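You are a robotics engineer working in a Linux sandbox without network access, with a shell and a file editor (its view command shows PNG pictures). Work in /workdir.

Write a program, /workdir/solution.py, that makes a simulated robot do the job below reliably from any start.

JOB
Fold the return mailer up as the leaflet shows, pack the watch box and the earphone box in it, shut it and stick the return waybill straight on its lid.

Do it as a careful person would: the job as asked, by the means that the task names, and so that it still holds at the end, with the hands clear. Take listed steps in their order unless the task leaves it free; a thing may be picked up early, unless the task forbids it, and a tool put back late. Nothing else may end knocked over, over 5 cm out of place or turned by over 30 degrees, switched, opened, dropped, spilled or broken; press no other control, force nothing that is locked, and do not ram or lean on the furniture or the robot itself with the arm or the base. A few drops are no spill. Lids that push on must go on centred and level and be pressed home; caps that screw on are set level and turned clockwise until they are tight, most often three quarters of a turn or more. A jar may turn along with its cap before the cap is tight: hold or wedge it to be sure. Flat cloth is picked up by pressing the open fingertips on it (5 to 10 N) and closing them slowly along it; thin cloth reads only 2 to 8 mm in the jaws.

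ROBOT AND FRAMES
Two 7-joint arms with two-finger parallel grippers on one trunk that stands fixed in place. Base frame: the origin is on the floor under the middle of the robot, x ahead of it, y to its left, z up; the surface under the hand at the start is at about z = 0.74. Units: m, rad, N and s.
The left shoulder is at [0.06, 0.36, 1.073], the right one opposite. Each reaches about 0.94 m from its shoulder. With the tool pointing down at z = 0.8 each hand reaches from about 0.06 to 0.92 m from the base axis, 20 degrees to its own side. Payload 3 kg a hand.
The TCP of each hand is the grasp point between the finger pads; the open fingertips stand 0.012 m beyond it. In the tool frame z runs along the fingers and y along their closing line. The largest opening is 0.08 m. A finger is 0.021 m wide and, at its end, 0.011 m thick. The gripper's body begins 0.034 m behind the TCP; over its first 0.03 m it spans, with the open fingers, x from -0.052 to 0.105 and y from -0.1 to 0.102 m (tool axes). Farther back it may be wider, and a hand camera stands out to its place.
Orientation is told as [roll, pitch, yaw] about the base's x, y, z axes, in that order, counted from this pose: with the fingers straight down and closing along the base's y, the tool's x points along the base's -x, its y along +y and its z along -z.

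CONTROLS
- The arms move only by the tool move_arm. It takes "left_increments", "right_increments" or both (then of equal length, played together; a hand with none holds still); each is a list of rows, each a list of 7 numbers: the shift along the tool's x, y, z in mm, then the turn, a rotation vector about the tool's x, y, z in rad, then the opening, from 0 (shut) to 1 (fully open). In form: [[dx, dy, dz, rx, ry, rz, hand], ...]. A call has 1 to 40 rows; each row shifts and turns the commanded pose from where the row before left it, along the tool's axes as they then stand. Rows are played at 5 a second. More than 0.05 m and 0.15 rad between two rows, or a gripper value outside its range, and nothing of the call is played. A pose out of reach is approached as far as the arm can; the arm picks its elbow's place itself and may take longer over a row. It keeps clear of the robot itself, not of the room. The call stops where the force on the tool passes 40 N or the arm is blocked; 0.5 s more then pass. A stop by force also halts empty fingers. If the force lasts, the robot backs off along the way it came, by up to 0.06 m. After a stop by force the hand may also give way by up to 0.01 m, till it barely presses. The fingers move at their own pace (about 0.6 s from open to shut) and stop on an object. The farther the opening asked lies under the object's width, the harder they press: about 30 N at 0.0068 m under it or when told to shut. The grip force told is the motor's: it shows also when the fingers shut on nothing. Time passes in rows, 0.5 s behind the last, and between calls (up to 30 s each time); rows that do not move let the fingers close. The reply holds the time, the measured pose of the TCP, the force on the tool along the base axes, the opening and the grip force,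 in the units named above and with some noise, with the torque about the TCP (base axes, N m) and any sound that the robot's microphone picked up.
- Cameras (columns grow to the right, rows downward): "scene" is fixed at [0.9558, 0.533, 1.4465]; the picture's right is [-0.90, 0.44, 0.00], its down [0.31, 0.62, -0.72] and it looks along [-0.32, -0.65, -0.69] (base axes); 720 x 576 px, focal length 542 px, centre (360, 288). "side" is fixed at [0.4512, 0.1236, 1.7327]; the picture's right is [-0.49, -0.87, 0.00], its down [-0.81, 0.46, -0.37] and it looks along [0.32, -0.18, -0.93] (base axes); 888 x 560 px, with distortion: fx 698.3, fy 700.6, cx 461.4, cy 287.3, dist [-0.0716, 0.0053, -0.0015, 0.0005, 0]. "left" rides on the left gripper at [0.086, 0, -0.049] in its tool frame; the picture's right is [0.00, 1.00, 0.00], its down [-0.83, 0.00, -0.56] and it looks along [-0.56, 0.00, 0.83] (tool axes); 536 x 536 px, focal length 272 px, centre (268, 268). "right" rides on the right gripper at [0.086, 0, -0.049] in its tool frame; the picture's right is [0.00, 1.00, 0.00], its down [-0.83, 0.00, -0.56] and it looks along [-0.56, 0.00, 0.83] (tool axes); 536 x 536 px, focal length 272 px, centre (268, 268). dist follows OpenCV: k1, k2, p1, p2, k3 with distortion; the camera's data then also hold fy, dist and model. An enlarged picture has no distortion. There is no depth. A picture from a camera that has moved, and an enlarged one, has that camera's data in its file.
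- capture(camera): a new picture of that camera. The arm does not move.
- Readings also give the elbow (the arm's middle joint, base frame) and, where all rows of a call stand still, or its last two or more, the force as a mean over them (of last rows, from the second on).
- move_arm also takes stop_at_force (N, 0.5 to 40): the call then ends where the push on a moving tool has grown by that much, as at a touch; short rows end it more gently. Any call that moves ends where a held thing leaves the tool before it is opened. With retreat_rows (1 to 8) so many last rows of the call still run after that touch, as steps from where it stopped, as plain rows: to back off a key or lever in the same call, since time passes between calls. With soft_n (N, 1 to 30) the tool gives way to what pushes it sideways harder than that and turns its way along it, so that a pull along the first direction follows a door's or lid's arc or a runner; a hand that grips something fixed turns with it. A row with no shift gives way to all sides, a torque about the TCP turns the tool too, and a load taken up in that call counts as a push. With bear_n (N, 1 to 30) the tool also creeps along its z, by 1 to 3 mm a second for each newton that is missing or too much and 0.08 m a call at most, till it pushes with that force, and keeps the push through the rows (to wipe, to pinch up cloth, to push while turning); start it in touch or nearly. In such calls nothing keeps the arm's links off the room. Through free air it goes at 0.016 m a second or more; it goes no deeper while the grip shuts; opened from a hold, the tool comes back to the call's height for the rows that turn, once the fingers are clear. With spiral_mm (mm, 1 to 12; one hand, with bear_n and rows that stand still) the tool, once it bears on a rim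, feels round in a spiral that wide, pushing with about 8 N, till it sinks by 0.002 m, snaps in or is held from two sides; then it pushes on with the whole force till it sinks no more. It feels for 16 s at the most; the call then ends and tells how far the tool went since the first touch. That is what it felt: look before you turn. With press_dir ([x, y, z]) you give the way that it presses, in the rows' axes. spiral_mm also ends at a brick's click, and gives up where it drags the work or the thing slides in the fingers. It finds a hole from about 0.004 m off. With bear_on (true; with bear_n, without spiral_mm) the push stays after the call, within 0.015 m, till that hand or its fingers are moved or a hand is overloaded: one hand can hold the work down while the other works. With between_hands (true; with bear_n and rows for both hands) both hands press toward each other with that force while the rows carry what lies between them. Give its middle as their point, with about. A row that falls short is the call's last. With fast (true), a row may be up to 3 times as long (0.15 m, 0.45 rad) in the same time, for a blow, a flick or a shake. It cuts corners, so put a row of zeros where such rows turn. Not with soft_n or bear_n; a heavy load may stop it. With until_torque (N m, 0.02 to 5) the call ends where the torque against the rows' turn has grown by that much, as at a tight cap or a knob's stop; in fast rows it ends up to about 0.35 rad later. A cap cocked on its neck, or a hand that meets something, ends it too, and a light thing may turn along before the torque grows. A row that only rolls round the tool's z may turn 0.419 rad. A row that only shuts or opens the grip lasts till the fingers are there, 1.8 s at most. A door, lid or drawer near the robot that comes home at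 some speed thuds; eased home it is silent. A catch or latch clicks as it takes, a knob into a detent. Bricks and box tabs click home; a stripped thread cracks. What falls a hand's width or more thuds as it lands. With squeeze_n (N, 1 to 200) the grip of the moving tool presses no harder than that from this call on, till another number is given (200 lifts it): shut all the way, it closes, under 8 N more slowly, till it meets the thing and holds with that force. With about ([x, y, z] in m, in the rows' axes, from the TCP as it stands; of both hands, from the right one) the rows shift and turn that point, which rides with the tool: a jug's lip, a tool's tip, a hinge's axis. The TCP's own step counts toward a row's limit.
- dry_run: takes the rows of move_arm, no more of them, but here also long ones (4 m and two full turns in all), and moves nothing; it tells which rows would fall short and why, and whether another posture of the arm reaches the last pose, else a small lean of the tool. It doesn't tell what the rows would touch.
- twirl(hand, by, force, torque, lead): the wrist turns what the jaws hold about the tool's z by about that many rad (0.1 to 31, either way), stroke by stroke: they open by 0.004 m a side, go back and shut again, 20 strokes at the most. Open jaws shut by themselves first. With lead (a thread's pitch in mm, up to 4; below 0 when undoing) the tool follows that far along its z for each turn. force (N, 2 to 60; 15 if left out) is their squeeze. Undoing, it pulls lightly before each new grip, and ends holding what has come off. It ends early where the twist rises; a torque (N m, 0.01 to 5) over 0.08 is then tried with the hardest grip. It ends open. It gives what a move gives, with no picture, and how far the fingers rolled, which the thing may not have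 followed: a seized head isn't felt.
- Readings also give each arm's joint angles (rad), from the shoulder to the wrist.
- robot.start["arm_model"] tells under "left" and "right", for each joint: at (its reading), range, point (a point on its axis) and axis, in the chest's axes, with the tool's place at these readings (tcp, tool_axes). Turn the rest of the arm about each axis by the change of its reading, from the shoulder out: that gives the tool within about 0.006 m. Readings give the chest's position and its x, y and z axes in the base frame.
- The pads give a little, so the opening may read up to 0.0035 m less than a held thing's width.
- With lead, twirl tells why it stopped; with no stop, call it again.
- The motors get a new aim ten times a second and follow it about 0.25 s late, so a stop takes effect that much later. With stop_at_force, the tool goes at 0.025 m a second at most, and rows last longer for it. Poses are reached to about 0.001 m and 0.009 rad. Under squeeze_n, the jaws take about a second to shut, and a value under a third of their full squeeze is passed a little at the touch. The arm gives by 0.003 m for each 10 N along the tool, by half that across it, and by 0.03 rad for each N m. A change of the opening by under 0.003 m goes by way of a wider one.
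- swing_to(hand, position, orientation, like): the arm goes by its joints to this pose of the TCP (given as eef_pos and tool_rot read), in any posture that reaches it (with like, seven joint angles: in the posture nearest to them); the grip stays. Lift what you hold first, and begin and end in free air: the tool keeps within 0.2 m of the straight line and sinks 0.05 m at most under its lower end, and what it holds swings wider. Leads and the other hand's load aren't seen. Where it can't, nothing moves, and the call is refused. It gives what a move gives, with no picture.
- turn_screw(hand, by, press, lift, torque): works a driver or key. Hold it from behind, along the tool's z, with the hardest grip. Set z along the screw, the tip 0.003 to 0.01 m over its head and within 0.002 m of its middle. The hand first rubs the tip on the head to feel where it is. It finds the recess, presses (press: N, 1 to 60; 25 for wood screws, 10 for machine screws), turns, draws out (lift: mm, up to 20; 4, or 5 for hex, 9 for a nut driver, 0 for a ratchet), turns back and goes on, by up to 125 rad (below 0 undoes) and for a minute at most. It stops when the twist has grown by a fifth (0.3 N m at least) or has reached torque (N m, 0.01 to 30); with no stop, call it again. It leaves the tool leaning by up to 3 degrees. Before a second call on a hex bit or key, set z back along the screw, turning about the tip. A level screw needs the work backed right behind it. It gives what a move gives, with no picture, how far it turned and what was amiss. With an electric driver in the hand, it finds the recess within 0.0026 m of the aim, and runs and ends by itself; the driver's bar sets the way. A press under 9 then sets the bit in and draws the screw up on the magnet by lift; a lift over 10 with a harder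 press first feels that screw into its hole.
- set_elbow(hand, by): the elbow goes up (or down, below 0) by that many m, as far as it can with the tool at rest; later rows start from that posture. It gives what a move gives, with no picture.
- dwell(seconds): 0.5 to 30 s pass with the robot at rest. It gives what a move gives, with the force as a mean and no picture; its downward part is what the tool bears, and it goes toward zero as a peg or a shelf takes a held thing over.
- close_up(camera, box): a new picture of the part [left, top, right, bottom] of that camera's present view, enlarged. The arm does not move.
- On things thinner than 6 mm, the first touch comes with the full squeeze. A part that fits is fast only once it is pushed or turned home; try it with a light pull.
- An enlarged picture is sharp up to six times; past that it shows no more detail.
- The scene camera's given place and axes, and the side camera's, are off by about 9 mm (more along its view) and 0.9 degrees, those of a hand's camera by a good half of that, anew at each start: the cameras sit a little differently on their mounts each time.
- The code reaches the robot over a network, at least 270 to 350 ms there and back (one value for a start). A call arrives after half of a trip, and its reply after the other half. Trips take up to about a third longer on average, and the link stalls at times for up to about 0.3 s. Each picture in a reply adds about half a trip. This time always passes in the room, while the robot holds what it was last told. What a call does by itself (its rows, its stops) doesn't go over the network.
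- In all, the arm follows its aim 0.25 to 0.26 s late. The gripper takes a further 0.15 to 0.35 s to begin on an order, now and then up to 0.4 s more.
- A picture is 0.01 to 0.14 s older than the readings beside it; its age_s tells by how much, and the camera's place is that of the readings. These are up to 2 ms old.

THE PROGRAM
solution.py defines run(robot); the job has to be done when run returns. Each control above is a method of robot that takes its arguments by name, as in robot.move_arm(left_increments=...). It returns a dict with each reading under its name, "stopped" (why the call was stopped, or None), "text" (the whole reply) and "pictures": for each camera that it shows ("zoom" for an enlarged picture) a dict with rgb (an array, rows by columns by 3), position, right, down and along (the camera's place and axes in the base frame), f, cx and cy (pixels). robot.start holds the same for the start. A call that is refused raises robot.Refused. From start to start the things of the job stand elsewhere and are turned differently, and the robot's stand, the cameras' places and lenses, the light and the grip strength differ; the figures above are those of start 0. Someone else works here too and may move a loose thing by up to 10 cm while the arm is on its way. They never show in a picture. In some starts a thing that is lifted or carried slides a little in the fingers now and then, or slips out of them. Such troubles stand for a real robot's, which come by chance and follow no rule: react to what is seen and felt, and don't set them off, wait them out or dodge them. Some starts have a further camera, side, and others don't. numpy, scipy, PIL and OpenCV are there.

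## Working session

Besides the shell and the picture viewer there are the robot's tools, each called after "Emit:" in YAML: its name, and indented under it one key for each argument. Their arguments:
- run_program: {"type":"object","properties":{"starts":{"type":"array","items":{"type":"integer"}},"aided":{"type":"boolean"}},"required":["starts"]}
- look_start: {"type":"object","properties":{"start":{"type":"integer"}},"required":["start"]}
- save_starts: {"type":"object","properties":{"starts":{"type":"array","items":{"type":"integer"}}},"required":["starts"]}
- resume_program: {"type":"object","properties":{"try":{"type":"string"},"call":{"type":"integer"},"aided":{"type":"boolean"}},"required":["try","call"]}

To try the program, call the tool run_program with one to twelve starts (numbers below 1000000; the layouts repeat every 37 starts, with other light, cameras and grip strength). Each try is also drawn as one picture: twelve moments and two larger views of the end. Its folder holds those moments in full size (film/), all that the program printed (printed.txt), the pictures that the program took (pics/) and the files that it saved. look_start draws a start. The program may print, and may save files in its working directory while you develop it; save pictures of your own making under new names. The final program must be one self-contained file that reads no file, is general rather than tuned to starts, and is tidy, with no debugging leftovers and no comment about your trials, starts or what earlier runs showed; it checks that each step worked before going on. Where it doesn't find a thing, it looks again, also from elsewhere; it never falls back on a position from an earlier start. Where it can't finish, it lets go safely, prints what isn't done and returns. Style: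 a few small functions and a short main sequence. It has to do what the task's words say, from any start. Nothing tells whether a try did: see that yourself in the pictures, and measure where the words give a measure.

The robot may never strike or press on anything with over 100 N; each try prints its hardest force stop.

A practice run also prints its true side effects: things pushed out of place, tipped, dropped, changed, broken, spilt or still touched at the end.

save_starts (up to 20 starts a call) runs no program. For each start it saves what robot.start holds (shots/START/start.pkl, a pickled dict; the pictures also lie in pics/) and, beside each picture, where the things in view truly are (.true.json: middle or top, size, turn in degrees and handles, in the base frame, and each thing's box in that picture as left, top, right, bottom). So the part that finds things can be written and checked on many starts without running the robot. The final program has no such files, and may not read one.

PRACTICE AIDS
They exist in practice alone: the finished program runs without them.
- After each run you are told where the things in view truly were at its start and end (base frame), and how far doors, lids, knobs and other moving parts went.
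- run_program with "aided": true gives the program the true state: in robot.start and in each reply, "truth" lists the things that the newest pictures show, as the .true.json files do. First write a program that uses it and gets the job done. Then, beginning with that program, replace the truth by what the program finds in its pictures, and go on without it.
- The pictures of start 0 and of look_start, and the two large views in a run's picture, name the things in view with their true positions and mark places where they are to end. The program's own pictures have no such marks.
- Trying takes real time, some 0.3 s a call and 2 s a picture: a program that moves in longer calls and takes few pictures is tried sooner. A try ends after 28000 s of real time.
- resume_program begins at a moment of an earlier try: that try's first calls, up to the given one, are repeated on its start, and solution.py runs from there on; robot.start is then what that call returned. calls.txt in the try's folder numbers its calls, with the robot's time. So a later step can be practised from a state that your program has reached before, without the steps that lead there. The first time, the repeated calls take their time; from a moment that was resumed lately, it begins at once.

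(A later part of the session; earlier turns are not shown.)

```bash
cd /workdir; for s in 224 229 242; do echo == $s; tail -22 runs/084_start$s/calls.txt | cut -c1-200; ls runs/084_start$s/pics | tail -4; done; ls src; grep -n "finds no way" src/*.py
```

```text
== 224
371 909.8 s capture
372 910.3 s capture
373 917.3 s move_arm
374 920.8 s move_arm
375 923.5 s move_arm
376 927.0 s move_arm
377 931.9 s swing_to
378 932.1 s capture
379 932.6 s capture
380 933.1 s capture
381 933.6 s capture
382 937.2 s move_arm
383 938.8 s capture
384 939.3 s capture
385 939.7 s capture
386 940.2 s capture
387 950.4 s move_arm
388 951.6 s capture
389 952.2 s capture
390 952.7 s capture
391 953.1 s capture
392 964.7 s move_arm
430_left.json
430_left.png
431_side.json
431_side.png
== 229
196 497.7 s swing_to
197 498.1 s capture
198 498.8 s capture
199 499.4 s capture
200 500.0 s capture
201 506.5 s move_arm
202 508.7 s swing_to
203 510.2 s swing_to
204 511.8 s swing_to
205 513.3 s swing_to
206 513.8 s capture
207 514.5 s capture
208 515.0 s capture
209 515.7 s capture
210 520.6 s move_arm
211 529.2 s move_arm
212 532.5 s move_arm
213 536.7 s move_arm
214 540.0 s move_arm
215 543.7 s move_arm
216 548.4 s move_arm
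217 552.1 s swing_to
236_left.json
236_left.png
237_side.json
237_side.png
== 242
454 1179.3 s capture
455 1184.3 s move_arm
456 1184.6 s capture
457 1186.6 s capture
458 1187.1 s capture
459 1187.6 s capture
460 1193.2 s move_arm
461 1193.6 s capture
462 1194.3 s capture
463 1194.8 s capture
464 1195.3 s capture
465 1204.5 s move_arm
466 1204.9 s capture
467 1205.5 s capture
468 1206.1 s capture
469 1206.6 s capture
470 1211.5 s move_arm
471 1211.9 s capture
472 1212.4 s capture
473 1212.9 s capture
474 1213.4 s capture
475 1218.1 s move_arm
507_left.json
507_left.png
508_side.json
508_side.png
a_base.py
b_robot.py
c_see.py
d_job.py
e_fold.py
f_shut.py
m.py
z_dev.py
src/b_robot.py:274:            raise Trouble('the arm finds no way')
```

View /workdir/runs/084_start229/film.png

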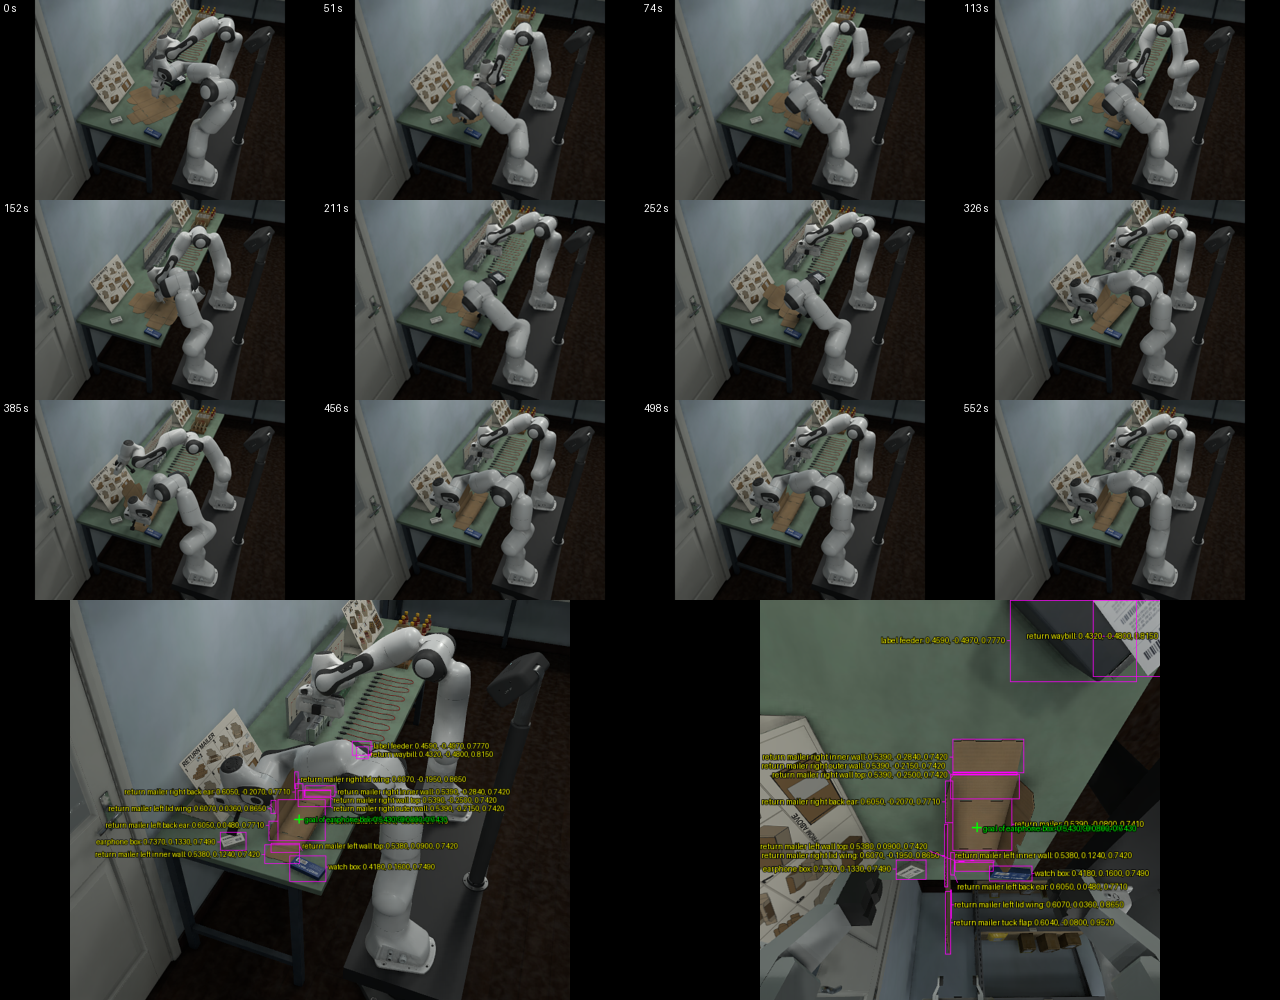

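```bash
cd /workdir; grep -n "^def \|^class \|    def " solution.py | tr '\n' ' ' | cut -c1-6000; echo; sed -n '/^class Bot/,/^class Job\|^def find/p' solution.py | head -260
```

```text
38:class Trouble(Exception): 42:def cos(angle): 46:def sin(angle): 50:def wrap(angle): 54:def turn(axis, angle): 58:def rotvec(matrix): 62:def hand(azimuth, lean=0, tilt=0): 67:class Frame: 70:    def __init__(self, x, y, yaw, side=RIGHT, z=TABLE, pitch=0): 74:    def on(self, side): 77:    def moved(self, local, pitch=0, side=None): 81:    def point(self, local): 84:    def local(self, point): 87:    def pose(self, local, axes, gap=0, spot=(0, 0, 12), rows=None): 94:def shift(first, second): 99:def length(vectors): 103:def raised(waypoint, by, rows=None): 107:def straight(position, rows=None): 112:def stay(rows, gap=None): 116:class Arm: 127:    def __init__(self, start, side): 140:    def forward(self, joints): 149:    def linearise(self, joints): 154:    def solve(self, joints, position, axes, rounds=5): 165:    def outward(self, position): 169:    def room(self, joints): 173:    def follow(self, joints, samples): 185:    def sound(self, joints): 190:    def postures(self, position, axes): 196:    def swivels(self, joints): 211:    def balls(self, joints, gap): 221:def clearance(first, second): 228:class Bot: 231:    def __init__(self, robot): 237:    def call(self, control, **arguments): 246:    def read(self, side, key): 249:    def pose(self, side): 253:    def width(self, side): 256:    def force(self, side): 260:    def samples(self, side, waypoints, step=45, start=None): 274:    def follow(self, side, samples, joints=None): 278:    def rehearse(self, plan): 283:    def move(self, paths, step=45): 290:    def escape(self, side, path): 294:    def play(self, plan): 320:    def route(self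, side, path, height): 339:    def arrange(self, paths, enough=0.9): 351:        def merit(pair): 360:    def swing(self, side, posture, pose=None): 373:    def best_posture(self, side, path): 383:    def leap(self, side, path): 391:    def go(self, paths, height=170): 410:    def visit(self, side, path, height=170): 414:    def wait(self, seconds): 419:def slab(outline, low, high): 424:def oblong(along, across): 428:def rim(corners): 434:def blank(): 436:    def whole(half): 456:class Thing: 460:    def __init__(self, name, colour, size=(0, 0, 0), **state): 465:    def frame(self): 468:    def parts(self, state): 471:    def solids(self, state=None): 476:    def probes(self): 483:    def distance(self, points): 488:    def put(self, frame): 492:class Pinched(Thing): 495:    def __init__(self, sheet, jaws, **state): 499:    def solids(self, state=None): 503:class Mailer(Thing): 507:    def parts(self, state): 514:    def probes(self): 523:    def outline(self): 529:def table_colour(rgb): 537:class View: 540:    def __init__(self, camera, picture, table, mount, balls): 560:    def hidden(self, balls): 568:    def local(self, points, mount=None): 572:    def project(self, points, mount=None): 576:    def short_of(self, x): 583:    def evidence(self, thing): 591:    def sample(self, image, points): 594:    def cover(self, solids, mount=None): 602:    def cells(self, thing): 610:class Match: 613:    def __init__(self, views, thing): 618:    def misfit(self, changes, blur=1): 626:    def cost(self, changes): 629:    def shares(self): 636:    def agreement(self): 639:    def search(self, centre, reach, yaws, step=12): 650:    def settle(self, reach, turns, step=12): 658:    def scan(self, fold): 664:    def refine(self, folds): 674:    def fit(self, spreads, blurs=(2.5, 1.5, 1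)): 676:        def residual(values): 688:def table_edge(views, frame): 699:class Eyes: 702:    def __init__(self, bot): 708:    def view(self, camera, picture): 712:    def look(self): 720:    def near(self): 724:    def calibrate(self, looks, mailer): 735:    def track(self, thing, folds=()): 751:    def moved(self, thing): 760:class Job: 763:    def __init__(self, robot): 775:def park(job, vantage=VANTAGES[0]): 790:def find(job, thing, folds=()): 800:def approach(job, thing, paths, height): 807:def bring(job, side, plan, height): 817:def survey(job): 835:def beyond_back(job, points): 840:def crowding(job, points): 848:def awkwardness(job, side, waypoint): 856:def shoving(job, points): 867:def find_way(job, x, span, room=((0, 0),), holder=None): 898:def nearer_hand(frame): 902:def hold_front(frame, angle, lift=0, rows=None, gap=0, tool=None): 908:def hold(job, side, ahead=(), inset=0): 930:def carry(job, side, way, ahead=(), angle=89): 940:def let_go(job): 947:def back_off(job): 965:def press_down(frame, x, y, axes, gap=80): 971:def slide_blank(job, way): 975:    def finger(side, diagonal, style, place, out, z, rows=None): 982:    def cost(side, diagonal, style): 987:    def best(side, diagonal): 1001:def bring_to_edge(job): 1014:def raise_front_wall(job): 1019:    def finger(point, rows=None): 1022:    def under(angle, rows=None): 1035:def raise_back_wall(job): 1040:    def cost(side): 1046:    def swung(angle): 1060:def work_way(job, side): 1069:def overbend_back_wall(job): 1075:    def behind(angle, reach=218, off=0, rows=None): 1094:def lifting(frame, side): 1099:def by_ear(angle, reach, off): 1104:def fold_ears(job, side): 1111:    def hook(angle, out=0, back=6): 1121:def push_ears(bot, frame): 1126:    def front(angle, out=0): 1129:    def push_front(first): 1133: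    def back(angle, out=0): 1143:def raise_side_wall(job, side): 1148:    def under(angle, out=0, up=0, rows=None): 1170:def nudge_back_wall(job, frame, angle=89): 1172:    def behind(angle, reach=222, rows=None): 1179:def roll_side_wall(job, side): 1188:    def finger(x, z, gap, tilt, rows=None): 1205:def astride(frame, z, rows, gap=0, x=0, y=0): 1210:def seat_tabs(bot, frame): 1225:def locked(job, side): 1234:def make_room(job, box): 1242:def drop_path(frame, layer): 1250:def fetch_path(job, box): 1252:    def path(azimuth): 1259:    def cost(path): 1265:def draw_nearer(job, box, waypoint): 1280:def pack(job, box): 1301:def seen_at(job, thing, frame, turns): 1310:def within(thing, frame, half_size): 1314:def packed(job, box): 1323:def lid_frame(frame, pitch=-4): 1

class Bot:
    """Moves the hands through waypoints (position, axes, gap, rows) given in the base frame."""

    def __init__(self, robot):
        self.robot, self.last, self.clicks = robot, robot.start, 0
        self.arm = {side: Arm(robot.start, side) for side in NAME}
        self.aim = {side: self.pose(side) for side in NAME}
        self.gap = {side: min(80, self.width(side)) for side in NAME}

    def call(self, control, **arguments):
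        """Use one of the robot's controls, and count the clicks that it has heard."""
        try:
            reply = getattr(self.robot, control)(**arguments)
        except self.robot.Refused as refusal:
            raise Trouble(str(refusal)) from refusal
        self.clicks += reply['text'].count('click')
        return reply

    def read(self, side, key):
        return np.array(self.last[f'{NAME[side]}_{key}'])

    def pose(self, side):
        axes = Rotation.from_euler('xyz', self.read(side, 'tool_rot')).as_matrix() @ DOWN
        return self.read(side, 'eef_pos') * 1000, axes

    def width(self, side):
        return float(self.read(side, 'grip_width')) * 1000

    def force(self, side):
        mean = f'{NAME[side]}_mean force' in self.last
        return self.read(side, 'mean force' if mean else 'contact_force')

    def samples(self, side, waypoints, step=45, start=None):
        """One (position, axes, gap) for each row."""
        (position, axes), gap, out = start or self.aim[side], self.gap[side], []
        for to, to_axes, to_gap, rows in waypoints:
            travel = np.zeros(3) if to is None else to - position
            twist = np.zeros(3) if to_axes is None else rotvec(axes.T @ to_axes)
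            widen = 0 if to_gap is None else to_gap - gap
            rows = int(np.ceil(max(rows or 1, length(travel) / (48 if rows else step), length(twist) / 0.14)))
            for part in np.arange(1, rows + 1) / rows:
                opened = widen if to is None else widen * part
                out.append((position + travel * part, axes @ cv2.Rodrigues(twist * part)[0], gap + opened))
            position, axes, gap = out[-1]
        return out

    def follow(self, side, samples, joints=None):
        joints = self.read(side, 'joint angles') if joints is None else joints
        return self.arm[side].follow(joints, samples or [(*self.pose(side), self.gap[side])])

    def rehearse(self, plan):
        """The largest miss, the ease and the least clearance between the arms."""
        misses, eases, balls = zip(*(self.follow(side, plan.get(side)) for side in NAME))
        return max(misses), min(ease for side, ease in zip(NAME, eases) if side in plan), clearance(*balls)

    def move(self, paths, step=45):
        plan = {side: self.samples(side, path, step) for side, path in paths.items()}
        miss, _, clear = self.rehearse(plan)
        if miss > 8 or clear < -5:
            raise Trouble('the arms cannot make this move')
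        self.play(plan)

    def escape(self, side, path):
        """A move out of a tight spot, made even where the arm cannot follow all of it exactly."""
        self.play({side: self.samples(side, path)})

    def play(self, plan):
        """Send the rows. A call that ends because opening jaws have let something go is carried on."""
        total = max(map(len, plan.values()))
        for first in range(0, total, 40):
            rows = {}
            for side, samples in plan.items():
                rows[NAME[side] + '_increments'] = []
                for row in range(first, min(first + 40, total)):
                    (position, axes), (to, to_axes, gap) = self.aim[side], samples[min(row, len(samples) - 1)]
                    change = np.r_[(to - position) @ axes, rotvec(axes.T @ to_axes), np.clip(gap / 80, 0, 1)]
                    rows[NAME[side] + '_increments'].append(change.round(7).tolist())
                    self.aim[side], self.gap[side] = (to, to_axes), gap
            self.last = self.call('move_arm', **rows)
            if self.last['stopped']:
                self.aim = {side: self.pose(side) for side in NAME}
                lost = re.search(r'row (\d+) \((\w+) hand\): the held thing left', self.last['stopped'])
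                if not lost or self.gap[LEFT if lost[2] == NAME[LEFT] else RIGHT] < 5:
                    raise Trouble(self.last['stopped'])
                row = first + int(lost[1]) - 1
                return self.move({side: [(*sample, 1) for sample in samples[min(row, len(samples) - 1):]]
                                  for side, samples in plan.items()})
        for side in plan:
            if length(self.pose(side)[0] - self.aim[side][0]) > 14 + 0.35 * length(self.force(side)):
                self.aim[side] = self.pose(side)
                raise Trouble('an arm fell short')

    def route(self, side, path, height):
        """Waypoints up to a height, across and down to the path's start, turning the way that suits the wrist."""
        (position, axes), (to, to_axes, gap, _) = self.aim[side], path[0]
        start, end = (np.r_[p[:2], max(p[2], TABLE + height)] for p in (position, to))
        headings = [np.degrees(np.arctan2(m[1, 0] + m[0, 1], m[0, 0] - m[1, 1])) for m in (axes, to_axes)]
        leans = [rotvec(hand(heading).T @ m) for heading, m in zip(headings, (axes, to_axes))]
        shortest, ways = wrap(headings[1] - headings[0]), []
        for by in [shortest] + [shortest - 360 * np.sign(shortest)] * int(abs(shortest) > 20):
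            twist = np.hypot(np.radians(by), length(leans[1] - leans[0]))
            rows, way = int(np.ceil(max(length(end - start) / 45, twist / 0.125, 1))), [(start, axes, None, None)]
            for part in np.arange(1, rows + 1) / rows:
                lean = cv2.Rodrigues(leans[0] + (leans[1] - leans[0]) * part)[0]
                way.append((start + (end - start) * part, hand(headings[0] + by * part) @ lean, gap, None))
            way.append(path[0])
            ways.append((self.follow(side, self.samples(side, way + path[1:]))[1], way))
            if ways[-1][0] > 0:
                break
        return max(ways, key=lambda way: way[0])[1]

    def arrange(self, paths, enough=0.9):
        """Swing the elbows, with the hands at rest, into postures that suit the paths; tells how well they do."""
        plan = {side: self.samples(side, path) for side, path in paths.items()}
        _, ease, clear = self.rehearse(plan)
        if ease > enough and clear > 15 + 35 * enough:
            return enough
        options = []
        for side in NAME:
            joints = self.read(side, 'joint angles')
            chains = [[joints]] + (self.arm[side].swivels(joints) if side in plan else [])
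            options.append([(chain, *self.follow(side, plan.get(side), chain[-1])[1:]) for chain in chains])

        def merit(pair):
            chains, eases, balls = zip(*pair)
            worst = min((clearance(*balls) - 15) / 35, *(ease for side, ease in zip(NAME, eases) if side in plan))
            return worst + 0.1 * sum(eases) - 0.02 * sum(map(len, chains))
        for side, (chain, _, _) in zip(NAME, max(product(*options), key=merit)):
            all(self.swing(side, posture) for posture in chain[1:])
        _, ease, clear = self.rehearse(plan)
        return min(ease, (clear - 15) / 35)

    def swing(self, side, posture, pose=None):
        """Change the posture by a joint move; tells whether the arm found a way."""
        position, axes = pose or self.aim[side]
        posture = self.arm[side].solve(np.array(posture, float), position, axes, 30)[0]
        angles = Rotation.from_matrix(axes @ DOWN).as_euler('xyz')
        try:
            self.last = self.call('swing_to', hand=NAME[side], position=(position / 1000).tolist(),
                                  orientation=angles.tolist(), like=posture.tolist())
        except Trouble:
            return False
        self.aim[side] = self.pose(side) if self.last['stopped'] else (position, axes)
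        return not self.last['stopped']

    def best_posture(self, side, path):
        """The merit of the posture from which a path is easiest, and that posture, high over the path's start."""
        over = np.r_[path[0][0][:2], max(path[0][0][2], TABLE + 260)], path[0][1]
        samples, other, options = self.samples(side, path, start=over), self.follow(-side, None)[2], [(-9, REST, over)]
        for posture in self.arm[side].postures(*over):
            _, ease, balls = self.follow(side, samples, posture)
            merit = min(ease, (clearance(balls, other) - 15) / 35) - 0.02 * abs(posture - REST).sum()
            options.append((merit, posture, over))
        return max(options, key=lambda option: option[0])

    def leap(self, side, path):
        """Get to a path's start by a joint move where the wrist cannot turn there in its stride."""
        position, axes = self.aim[side]
        self.escape(side, [(np.r_[position[:2], max(position[2], TABLE + 260)], axes, path[0][2], None)])
        if not self.swing(side, *self.best_posture(side, path)[1:]):
            raise Trouble('the arm finds no way')
        self.move({side: path[:1]})

    def go(self, paths, height=170):
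        """Travel over everything to the starts of the paths; one hand waits for the other where they would meet."""
        routes = {side: self.route(side, path, height) for side, path in paths.items()}
        orders = [routes] + [{**routes, side: [stay(len(self.samples(-side, routes[-side])))] + routes[side]}
                             for side in routes if -side in routes]
        clearances = []
        for order in orders:
            clearances.append(self.rehearse({side: self.samples(side, path) for side, path in order.items()})[2])
            if clearances[-1] > 40:
                break
        order = orders[np.argmax(clearances)]
        if self.arrange(order, 0.4) > -0.3:
            self.move(order)
        else:
            for side, path in paths.items():
                self.leap(side, path)
        if self.arrange(paths) < -0.3 and len(paths) == 1:
            self.leap(*paths, *paths.values())

    def visit(self, side, path, height=170):
        self.go({side: path}, height)
        self.move({side: path[1:]})

    def wait(self, seconds):
        self.last = self.call('dwell', seconds=seconds)



def slab(outline, low, high):
    """The corners of an outline at two heights."""
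    return np.array([(x, y, z) for z in (low, high) for x, y in outline], float)


def oblong(along, across):
    return [(along / 2 * a, across / 2 * b) for a, b in ((-1, -1), (1, -1), (1, 1), (-1, 1))]


def rim(corners):
    """Points along a polygon's sides."""
    corners = np.asarray(corners, float)
    return np.vstack([corners + (np.roll(corners, 1, axis=0) - corners) * part for part in (0, 0.25, 0.5, 0.75)])


def blank():
    """The mailer's panels as name: (parent, a point on the crease, its axis, slab). A side's names carry the side."""
    def whole(half):
        return slab(half + [(-x, y) for x, y in half[::-1]], -1.5, 1.5)
    panels = {'base': (None, 0 * X, X, whole([(103.3, -61.5), (103.3, 61.5)])),
              'front': ('base', -61.5 * Y, -X, whole([(100, -124.4), (100, -61.5)])),
              'back': ('base', 61.5 * Y, X, whole([(100, 61.5), (100, 124.4)])),
              'lid': ('back', 124.4 * Y, X, whole([(92, 124.4), (92, 244.5)])),
              'tuck': ('lid', 244.5 * Y, X, whole([(87.5, 244.5), (87.5, 280), (81, 295), (66, 302)]))}
    ear = [(100, 64.5), (153, 64.5), (157, 68.5), (157, 106.5), (132, 120), (100, 122.5)]
    for side, (name, parent, outline) in product(NAME, (
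            ('back ear', 'back', ear), ('front ear', 'front', [(x, -y) for x, y in ear]),
            ('wing', 'lid', [(92, 127), (110, 133), (128, 151), (146, 177.5), (146, 218.5), (92, 238)]),
            ('outer', 'base', [(103.3, -63.5), (166.3, -63.5), (166.3, 63.5), (103.3, 63.5)]),
            ('top', 'outer', [(166.3, -59.3), (173.1, -59.3), (173.1, 59.3), (166.3, 59.3)]),
            ('inner', 'top', [(173.1, -59.3), (234, -56.3), (234, 56.3), (173.1, 59.3)]))):
        solid = slab([(side * x, y) for x, y in outline], -1.5, 1.5)
        crease = side * outline[0][0] * X
        panels[name, side] = (parent if parent in panels else (parent, side), crease, -side * Y, solid)
    return panels


class Thing:
    """Something to be found in pictures: its colour and those around it, its shape and its state (x, y, yaw, ...)."""
    DOUBT = 0.25  # the share of its outline that must speak against a place before that is given up

    def __init__(self, name, colour, size=(0, 0, 0), **state):
        self.name, self.colour, self.size, self.state = name, colour, size, state
        self.farthest, self.rigid = None, set()

    @property
    def frame(self):
        return Frame(self.state['x'], self.state['y'], self.state['yaw'])

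    def parts(self, state):
        return [slab(oblong(*self.size[:2]), 0, self.size[2]) + state.get('z', 0) * Z]

    def solids(self, state=None):
        state = state or self.state
        frame = Frame(state['x'], state['y'], state['yaw'])
        return [frame.point(part) for part in self.parts(state)]

    def probes(self):
        """Points that should show the thing's colour (weight over 0) and points that should not."""
        top = self.parts(self.state)[0][4:]
        edge = np.vstack([top, (top + np.roll(top, 1, axis=0)) / 2]) - top.mean(0)
        points = np.vstack([edge * 0.4, edge * 0.8, edge + 14 * np.sign(edge.round())]) + top.mean(0)
        return points, np.repeat([0.5, 0.5, -1], 8) / 16

    def distance(self, points):
        """How far the nearest of some points lies outside the thing, as it stands on the table."""
        beyond = abs(self.frame.local(points)) - np.multiply(self.size, (0.5, 0.5, 1))
        return (length(beyond.clip(0)) + beyond.max(-1).clip(None, 0)).min(-1)
```

```bash
cd /workdir; sed -n '775,816p;898,964p;1014,1093p' solution.py; sed -n '/^def press_waybill/,$p' solution.py | tail -n +11
```

```text
def park(job, vantage=VANTAGES[0]):
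    """Take the free hands to where their cameras see the mailer."""
    bot, frame, (ahead, out, height, azimuth, lean) = job.bot, job.mailer.frame, vantage
    x = np.clip(frame.x + ahead, 520, 640)
    poses = {side: (np.array([x, frame.y - side * out, TABLE + height]), hand(-side * azimuth, lean), 80, None)
             for side in NAME if side not in job.load and not (job.held and job.held.side == side)}
    paths = {side: [pose] for side, pose in poses.items() if length(pose[0] - bot.aim[side][0]) > 25}
    if paths:
        bot.go(paths, 270)
    for side in paths:
        rest = bot.arm[side].solve(np.array(REST), *bot.aim[side], 30)[0]
        if abs(bot.read(side, 'joint angles') - rest).max() > 0.6:
            bot.swing(side, rest)


def find(job, thing, folds=()):
    """Where a thing is now; if it doesn't show, look from elsewhere."""
    for vantage in VANTAGES:
        park(job, vantage)
        job.eyes.look()
        if job.eyes.track(thing, folds):
            return thing.frame
    raise Trouble(f'the {thing.name} is nowhere to be seen')


def approach(job, thing, paths, height):
    """Go to the starts of the paths and make sure that the thing is still where they expect it."""
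    job.bot.go(paths, height)
    if job.eyes.moved(thing):
        raise Trouble(f'the {thing.name} has been moved')


def bring(job, side, plan, height):
    """Take a load to the start of a path that is planned on the mailer, and follow the mailer if it gets moved."""
    for _ in range(3):
        path = plan(find(job, job.mailer))
        job.bot.go({side: path}, height)
        if not job.eyes.moved(job.mailer):
            return path
    raise Trouble('the mailer does not stay in place')


def nearer_hand(frame):
    return LEFT if frame.y > 0 else RIGHT


def hold_front(frame, angle, lift=0, rows=None, gap=0, tool=None):
    """The pose whose jaws lie about the front wall when that stands at an angle."""
    point = [82, -61.5 - 51 * cos(angle), 1.5 + 51 * sin(angle) + lift]
    return frame.pose(point, turn(X, 90 - (tool or angle)) @ hand(0, -12), gap, (0, 0, 0), rows)


def hold(job, side, ahead=(), inset=0):
    """Have the front wall in a hand's jaws; take it anew if it has shifted or the posture doesn't suit what's ahead."""
    bot = job.bot
    if job.held and (job.held.side != side or bot.follow(side, bot.samples(side, ahead))[1] < 0.1
                     or shift(job.held, find(job, job.mailer).on(side).moved((-inset, 0, 0))) > 10):
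        let_go(job)
    if not job.held:
        frame = find(job, job.mailer).on(side).moved((-inset, 0, 0))
        angle, back = job.mailer.state['front'], job.mailer.state.get('back', 0)
        steep = np.clip(angle + 14, 62, 89)
        around = hold_front(frame, angle, -1, 5, 60, steep)
        over = raised(around, 45)
        path = [(over[0] - back / 2 * frame.axes[:, 1], *over[1:]), over, around]
        path += [hold_front(frame, angle, -1, 2, 30, steep), hold_front(frame, steep, rows=4), stay(3)]
        path += [hold_front(frame, 89, 1, 4), hold_front(frame, 89)]
        approach(job, job.mailer, {side: path + list(ahead)}, 230 if 'tuck' in job.mailer.state else 150)
        bot.move({side: path})
        job.held, job.mailer.state['front'] = frame, 89
    if not 1.2 < bot.width(side) < 5:
        raise Trouble('the front wall is not in the jaws')


def carry(job, side, way, ahead=(), angle=89):
    """Draw the mailer by its front wall along a way, unless it is about at the way's end."""
    path = [hold_front(place.on(side), angle, 2) for place in way[1:]] + [hold_front(way[-1].on(side), angle)]
    if shift(way[0], way[-1]) > 16 or angle != 89:
        hold(job, side, path + list(ahead))
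        job.bot.move({side: path}, step=18)
        job.held, job.mailer.state['front'] = way[-1].on(side), angle
        job.mailer.put(job.held)


def let_go(job):
    if job.held:
        side, job.held = job.held.side, None
        position = job.bot.aim[side][0]
        job.bot.move({side: [stay(3, 50), straight(position + 35 * Z), straight(position + 60 * Z - 45 * X)]})


def back_off(job):
    """Put down what the hands carry, open them, and draw each back along its fingers and away from the other."""
    bot, held, job.held = job.bot, job.held, None
    for side in (-held.side, held.side) if held else NAME:
        with suppress(Trouble):
            if held and side == held.side and bot.width(side) > 1.2:
                bot.move({side: [hold_front(held, 80, 3)]}, step=15)
            if side in job.load:
                bot.visit(side, job.load.pop(side), 110)
        position, axes = bot.aim[side]
        back = position - 80 * axes[:, 2]
        back[0] = max(back[0], min(position[0] + 70, 380))
        with suppress(Trouble):
            if position[2] < TABLE + 255:
                gap = min(80, bot.width(side) + 25)
                bot.escape(side, [stay(3, gap), straight(back, 6), straight(back + (10, -50 * side, 20), 3)])


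def raise_front_wall(job):
    """Lift the jutting wall with a finger while the other hand holds the base down."""
    frame = bring_to_edge(job)
    side = -nearer_hand(frame)

    def finger(point, rows=None):
        return frame.on(side).pose(point, hand(90, 30), 0, (10, 0, 12), rows)

    def under(angle, rows=None):
        edge = np.array([60, -61.5 - 63 * cos(angle) - 1.5 * sin(angle), 1.5 + 63 * sin(angle) - 1.5 * cos(angle)])
        slope = max(angle, 60)
        return finger(edge + 18 * np.array([0, cos(slope), -sin(slope)]), rows)
    press = press_down(frame.on(-side), 60, 22, hand(-90, 30))
    reach = [finger((60, -140, 90)), finger((60, -137, 30)), finger((60, -134, 0), 3), under(-6, 5)]
    lift = [under(angle) for angle in range(0, 101, 5)] + [stay(4)] + [under(angle) for angle in range(85, 30, -10)]
    approach(job, job.mailer, {-side: press, side: reach + lift}, 150)
    job.bot.move({-side: press, side: reach})
    job.bot.move({side: lift + [finger((60, -135, 35)), reach[0]]})
    job.bot.move({-side: [raised(press[0], 60)]})


def raise_back_wall(job):
    """Draw the blank back on the table. One hand pins the back wall while the other swings the base up."""
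    bot, way = job.bot, find_way(job, np.clip(525, job.edge + 75, job.edge + 160), (-130, 80))
    pins = {side: press_down(way[-1].on(-side), 90, 104, hand(90, -22, 15), 0) for side in NAME}

    def cost(side):
        reach = length(bot.arm[side].outward(hold_front(way[0].on(side), 89)[0]))
        return awkwardness(job, -side, pins[side][-2]) + 5 * max(420 - reach, 0) - side * way[-1].y / 10
    side = min(NAME, key=cost)
    place, pin = way[-1].on(side), pins[side]

    def swung(angle):
        position, axes, gap, _ = hold_front(place, 80 + 0.38 * angle, 123 * sin(angle) + 2)
        return position + place.axes @ Y * (123 - 123 * cos(angle)), axes, gap, None
    up, down = [swung(angle) for angle in range(4, 89, 4)] + [stay(3)], [swung(angle) for angle in range(82, 9, -8)]
    bend = [hold_front(place, 82, 12), hold_front(place, 82, 0, 5, 4.5), stay(3, 0)]
    bend += [hold_front(place, angle) for angle in range(90, 126, 7)] + [stay(15), hold_front(place, 80)]
    carry(job, side, way, up + down + bend, 80)
    approach(job, job.mailer, {-side: pin}, 150)
    bot.move({-side: pin})
    bot.move({side: up + down[:5]})
    bot.move({-side: [raised(pin[0], -20, 3), raised(pin[0], 160)]})
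    bot.move({side: down[5:] + bend})


def work_way(job, side):
    """The way to a place where the hands reach, and have room for, one side of the mailer."""
    if side == LEFT:
        x = np.clip(525, job.edge + 75, job.edge + 210)
        return find_way(job, x, (-80 if x > 520 else -50, 80), holder=RIGHT)
    x = np.clip(545, job.edge + 75, job.edge + 240)
    return find_way(job, x, (-100, 90 + 1.5 * (x - 495)), SIDE_ROOM)


def overbend_back_wall(job):
    """Card keeps a good half of a bend that is held, so the back wall is pressed far over to make it stand upright."""
    carry(job, job.held.side if job.held else RIGHT, work_way(job, LEFT))
    let_go(job)
    bot, frame, start = job.bot, find(job, job.mailer, {'front': 68}), job.mailer.state['back']

    def behind(angle, reach=218, off=0, rows=None):
        point = (35, 61.5 + reach * cos(angle) + off * sin(angle), 1.5 + reach * sin(angle) - off * cos(angle))
        lean = np.interp(angle, (40, 110, 132, 150), (-22, 5, 40, 36))
        return frame.pose(point, hand(-90, lean), 0, (10, 0, 12), rows)
    press = press_down(frame.on(LEFT), 210, 0, hand(0, -12))
    over = [raised(behind(start - 5, 262), 90), behind(start - 5, 262), behind(start - 3, 238), behind(start + 3, 226)]
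    over += [behind(angle) for angle in np.linspace(start + 8, 125, 18)]
    flat = [behind(angle, reach, 2, 3) for angle, reach in ((131, 190), (135, 150), (139, 110), (142, 80), (146, 58))]
    away = [behind(146, 58, 2, 2), behind(138, 60, 6), behind(125, 120, 15), behind(110, 200, 15),
            behind(100, 230, 15), behind(80, 290)]
    approach(job, job.mailer, {LEFT: press, RIGHT: over + flat + away}, 230)
    bot.move({LEFT: press})
    bot.move({RIGHT: over + flat})
    bot.move({RIGHT: [behind(160, 54, 2, 6), stay(3)]})
    bot.wait(10)
    bot.move({RIGHT: away})
    bot.move({LEFT: [raised(press[0], 130)]})


def folded(folds, share=0.75):
    """A check that the pictures show some folds near the angles at which they should rest."""
    def check(job):
        find(job, job.mailer, folds)
        return all(job.mailer.state[fold] > share * angle for fold, angle in folds.items() if angle)
    return check


def steps(job):
    """Each step of the job as its name, its action and the check that it has worked."""
    yield 'finding the things', survey, None
    yield 'raising the front wall', raise_front_wall, folded({'front': 46})
    yield 'creasing the back wall', raise_back_wall, folded({'back': 32})
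    yield 'raising the back wall', overbend_back_wall, folded({'back': 80, 'lid': 0})
    for side, name in NAME.items():
        ears = {('front ear', side): 80, ('back ear', side): 80}
        yield f'folding the {name} ears', partial(fold_ears, side=side), folded(ears)
        yield f'raising the {name} wall', partial(raise_side_wall, side=side), folded({('outer', side): 42})
        yield f'locking the {name} wall', partial(roll_side_wall, side=side), partial(locked, side=side)
    for box in job.boxes:
        yield f'packing the {box.name}', partial(pack, box=box), partial(packed, box=box)
    yield 'folding the tuck flap', fold_tuck, folded({'tuck': 47})
    for side in (RIGHT, LEFT):
        yield f'folding the {NAME[side]} wing', partial(fold_wing, side=side), folded({('wing', side): 100})
    yield 'shutting the lid', shut_lid, folded({'lid': 90, 'tuck': 88}, 0.9)
    yield 'laying the waybill on the lid', stick_waybill, on_lid
    yield 'pressing the waybill on', press_waybill, stuck


def attempt(job, name, action, check):
    """Do a step till its check says that it has worked, four times at the most."""
    for _ in range(4):
        try:
            action(job)
            if not check or check(job):
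                return True
            print(f'{name}: it has not worked')
        except Trouble as trouble:
            print(f'{name}: {trouble}')
            back_off(job)
    return False


def run(robot):
    job = Job(robot)
    todo = list(steps(job))
    while todo and attempt(job, *todo[0]):
        todo.pop(0)
    back_off(job)
    with suppress(Trouble):
        park(job)
    if todo:
        print('Not done:', ', '.join(name for name, _, _ in todo))
```

```bash
cd /workdir; sed -n 325,393p runs/084_start224/calls.txt | grep -v capture | cut -c1-160 | tr '\n' ';'; echo; sed -n 425,456p runs/084_start242/calls.txt | cut -c1-160 | tr '\n' ';'; echo; ls runs/084_start224 runs/084_start242; grep -n "raised\|def stands\|back" bak/src_083/m.py | head; diff <(sed -n '/^def press_waybill/,$p' bak/final_080.py) <(sed -n '/^def press_waybill/,$p' solution.py)
```

```text
325 797.3 s swing_to;326 798.8 s swing_to;327 800.2 s swing_to;328 801.7 s swing_to;329 811.1 s move_arm;330 813.1 s move_arm;331 816.9 s move_arm;332 823.1 s move_arm;333 827.8 s move_arm;334 831.2 s move_arm;335 837.6 s move_arm;336 842.6 s move_arm;337 847.0 s move_arm;338 848.6 s swing_to;339 850.0 s swing_to;340 853.8 s swing_to;345 867.8 s move_arm;346 870.6 s move_arm;347 872.2 s swing_to;348 873.7 s swing_to;349 875.2 s swing_to;350 876.7 s swing_to;351 878.1 s swing_to;352 879.7 s swing_to;353 882.9 s move_arm;358 887.9 s move_arm;363 901.1 s move_arm;364 902.8 s swing_to;365 904.3 s swing_to;366 905.8 s swing_to;367 907.2 s swing_to;368 908.6 s swing_to;373 917.3 s move_arm;374 920.8 s move_arm;375 923.5 s move_arm;376 927.0 s move_arm;377 931.9 s swing_to;382 937.2 s move_arm;387 950.4 s move_arm;392 964.7 s move_arm;
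425 1125.3 s swing_to;426 1126.8 s swing_to;427 1128.2 s swing_to;428 1135.5 s move_arm;429 1137.0 s swing_to;430 1141.5 s swing_to;431 1141.8 s capture;432 1142.4 s capture;433 1143.0 s capture;434 1143.5 s capture;435 1152.9 s move_arm;436 1153.2 s capture;437 1153.7 s capture;438 1154.2 s capture;439 1154.8 s capture;440 1159.8 s move_arm;441 1160.2 s capture;442 1160.7 s capture;443 1161.2 s capture;444 1161.7 s capture;445 1166.3 s move_arm;446 1166.7 s capture;447 1167.2 s capture;448 1167.8 s capture;449 1168.3 s capture;450 1177.4 s move_arm;451 1177.8 s capture;452 1178.3 s capture;453 1178.8 s capture;454 1179.3 s capture;455 1184.3 s move_arm;456 1184.6 s capture;
runs/084_start224:
calls.txt
film
film.png
pics
printed.txt
solution.py

runs/084_start242:
calls.txt
film
film.png
pics
printed.txt
solution.py
15:    yield 'creasing the back wall', raise_back_wall, folded({'back': 32})
16:    yield 'raising the back wall', overbend_back_wall, folded({'back': 80, 'lid': 0})
18:        ears = {('front ear', side): 80, ('back ear', side): 80}
43:            back_off(job)
52:    back_off(job)
28c28
<         yield f'raising the {name} wall', partial(raise_side_wall, side=side), folded({('outer', side): 42}, 0.6)
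---
>         yield f'raising the {name} wall', partial(raise_side_wall, side=side), folded({('outer', side): 42})
```

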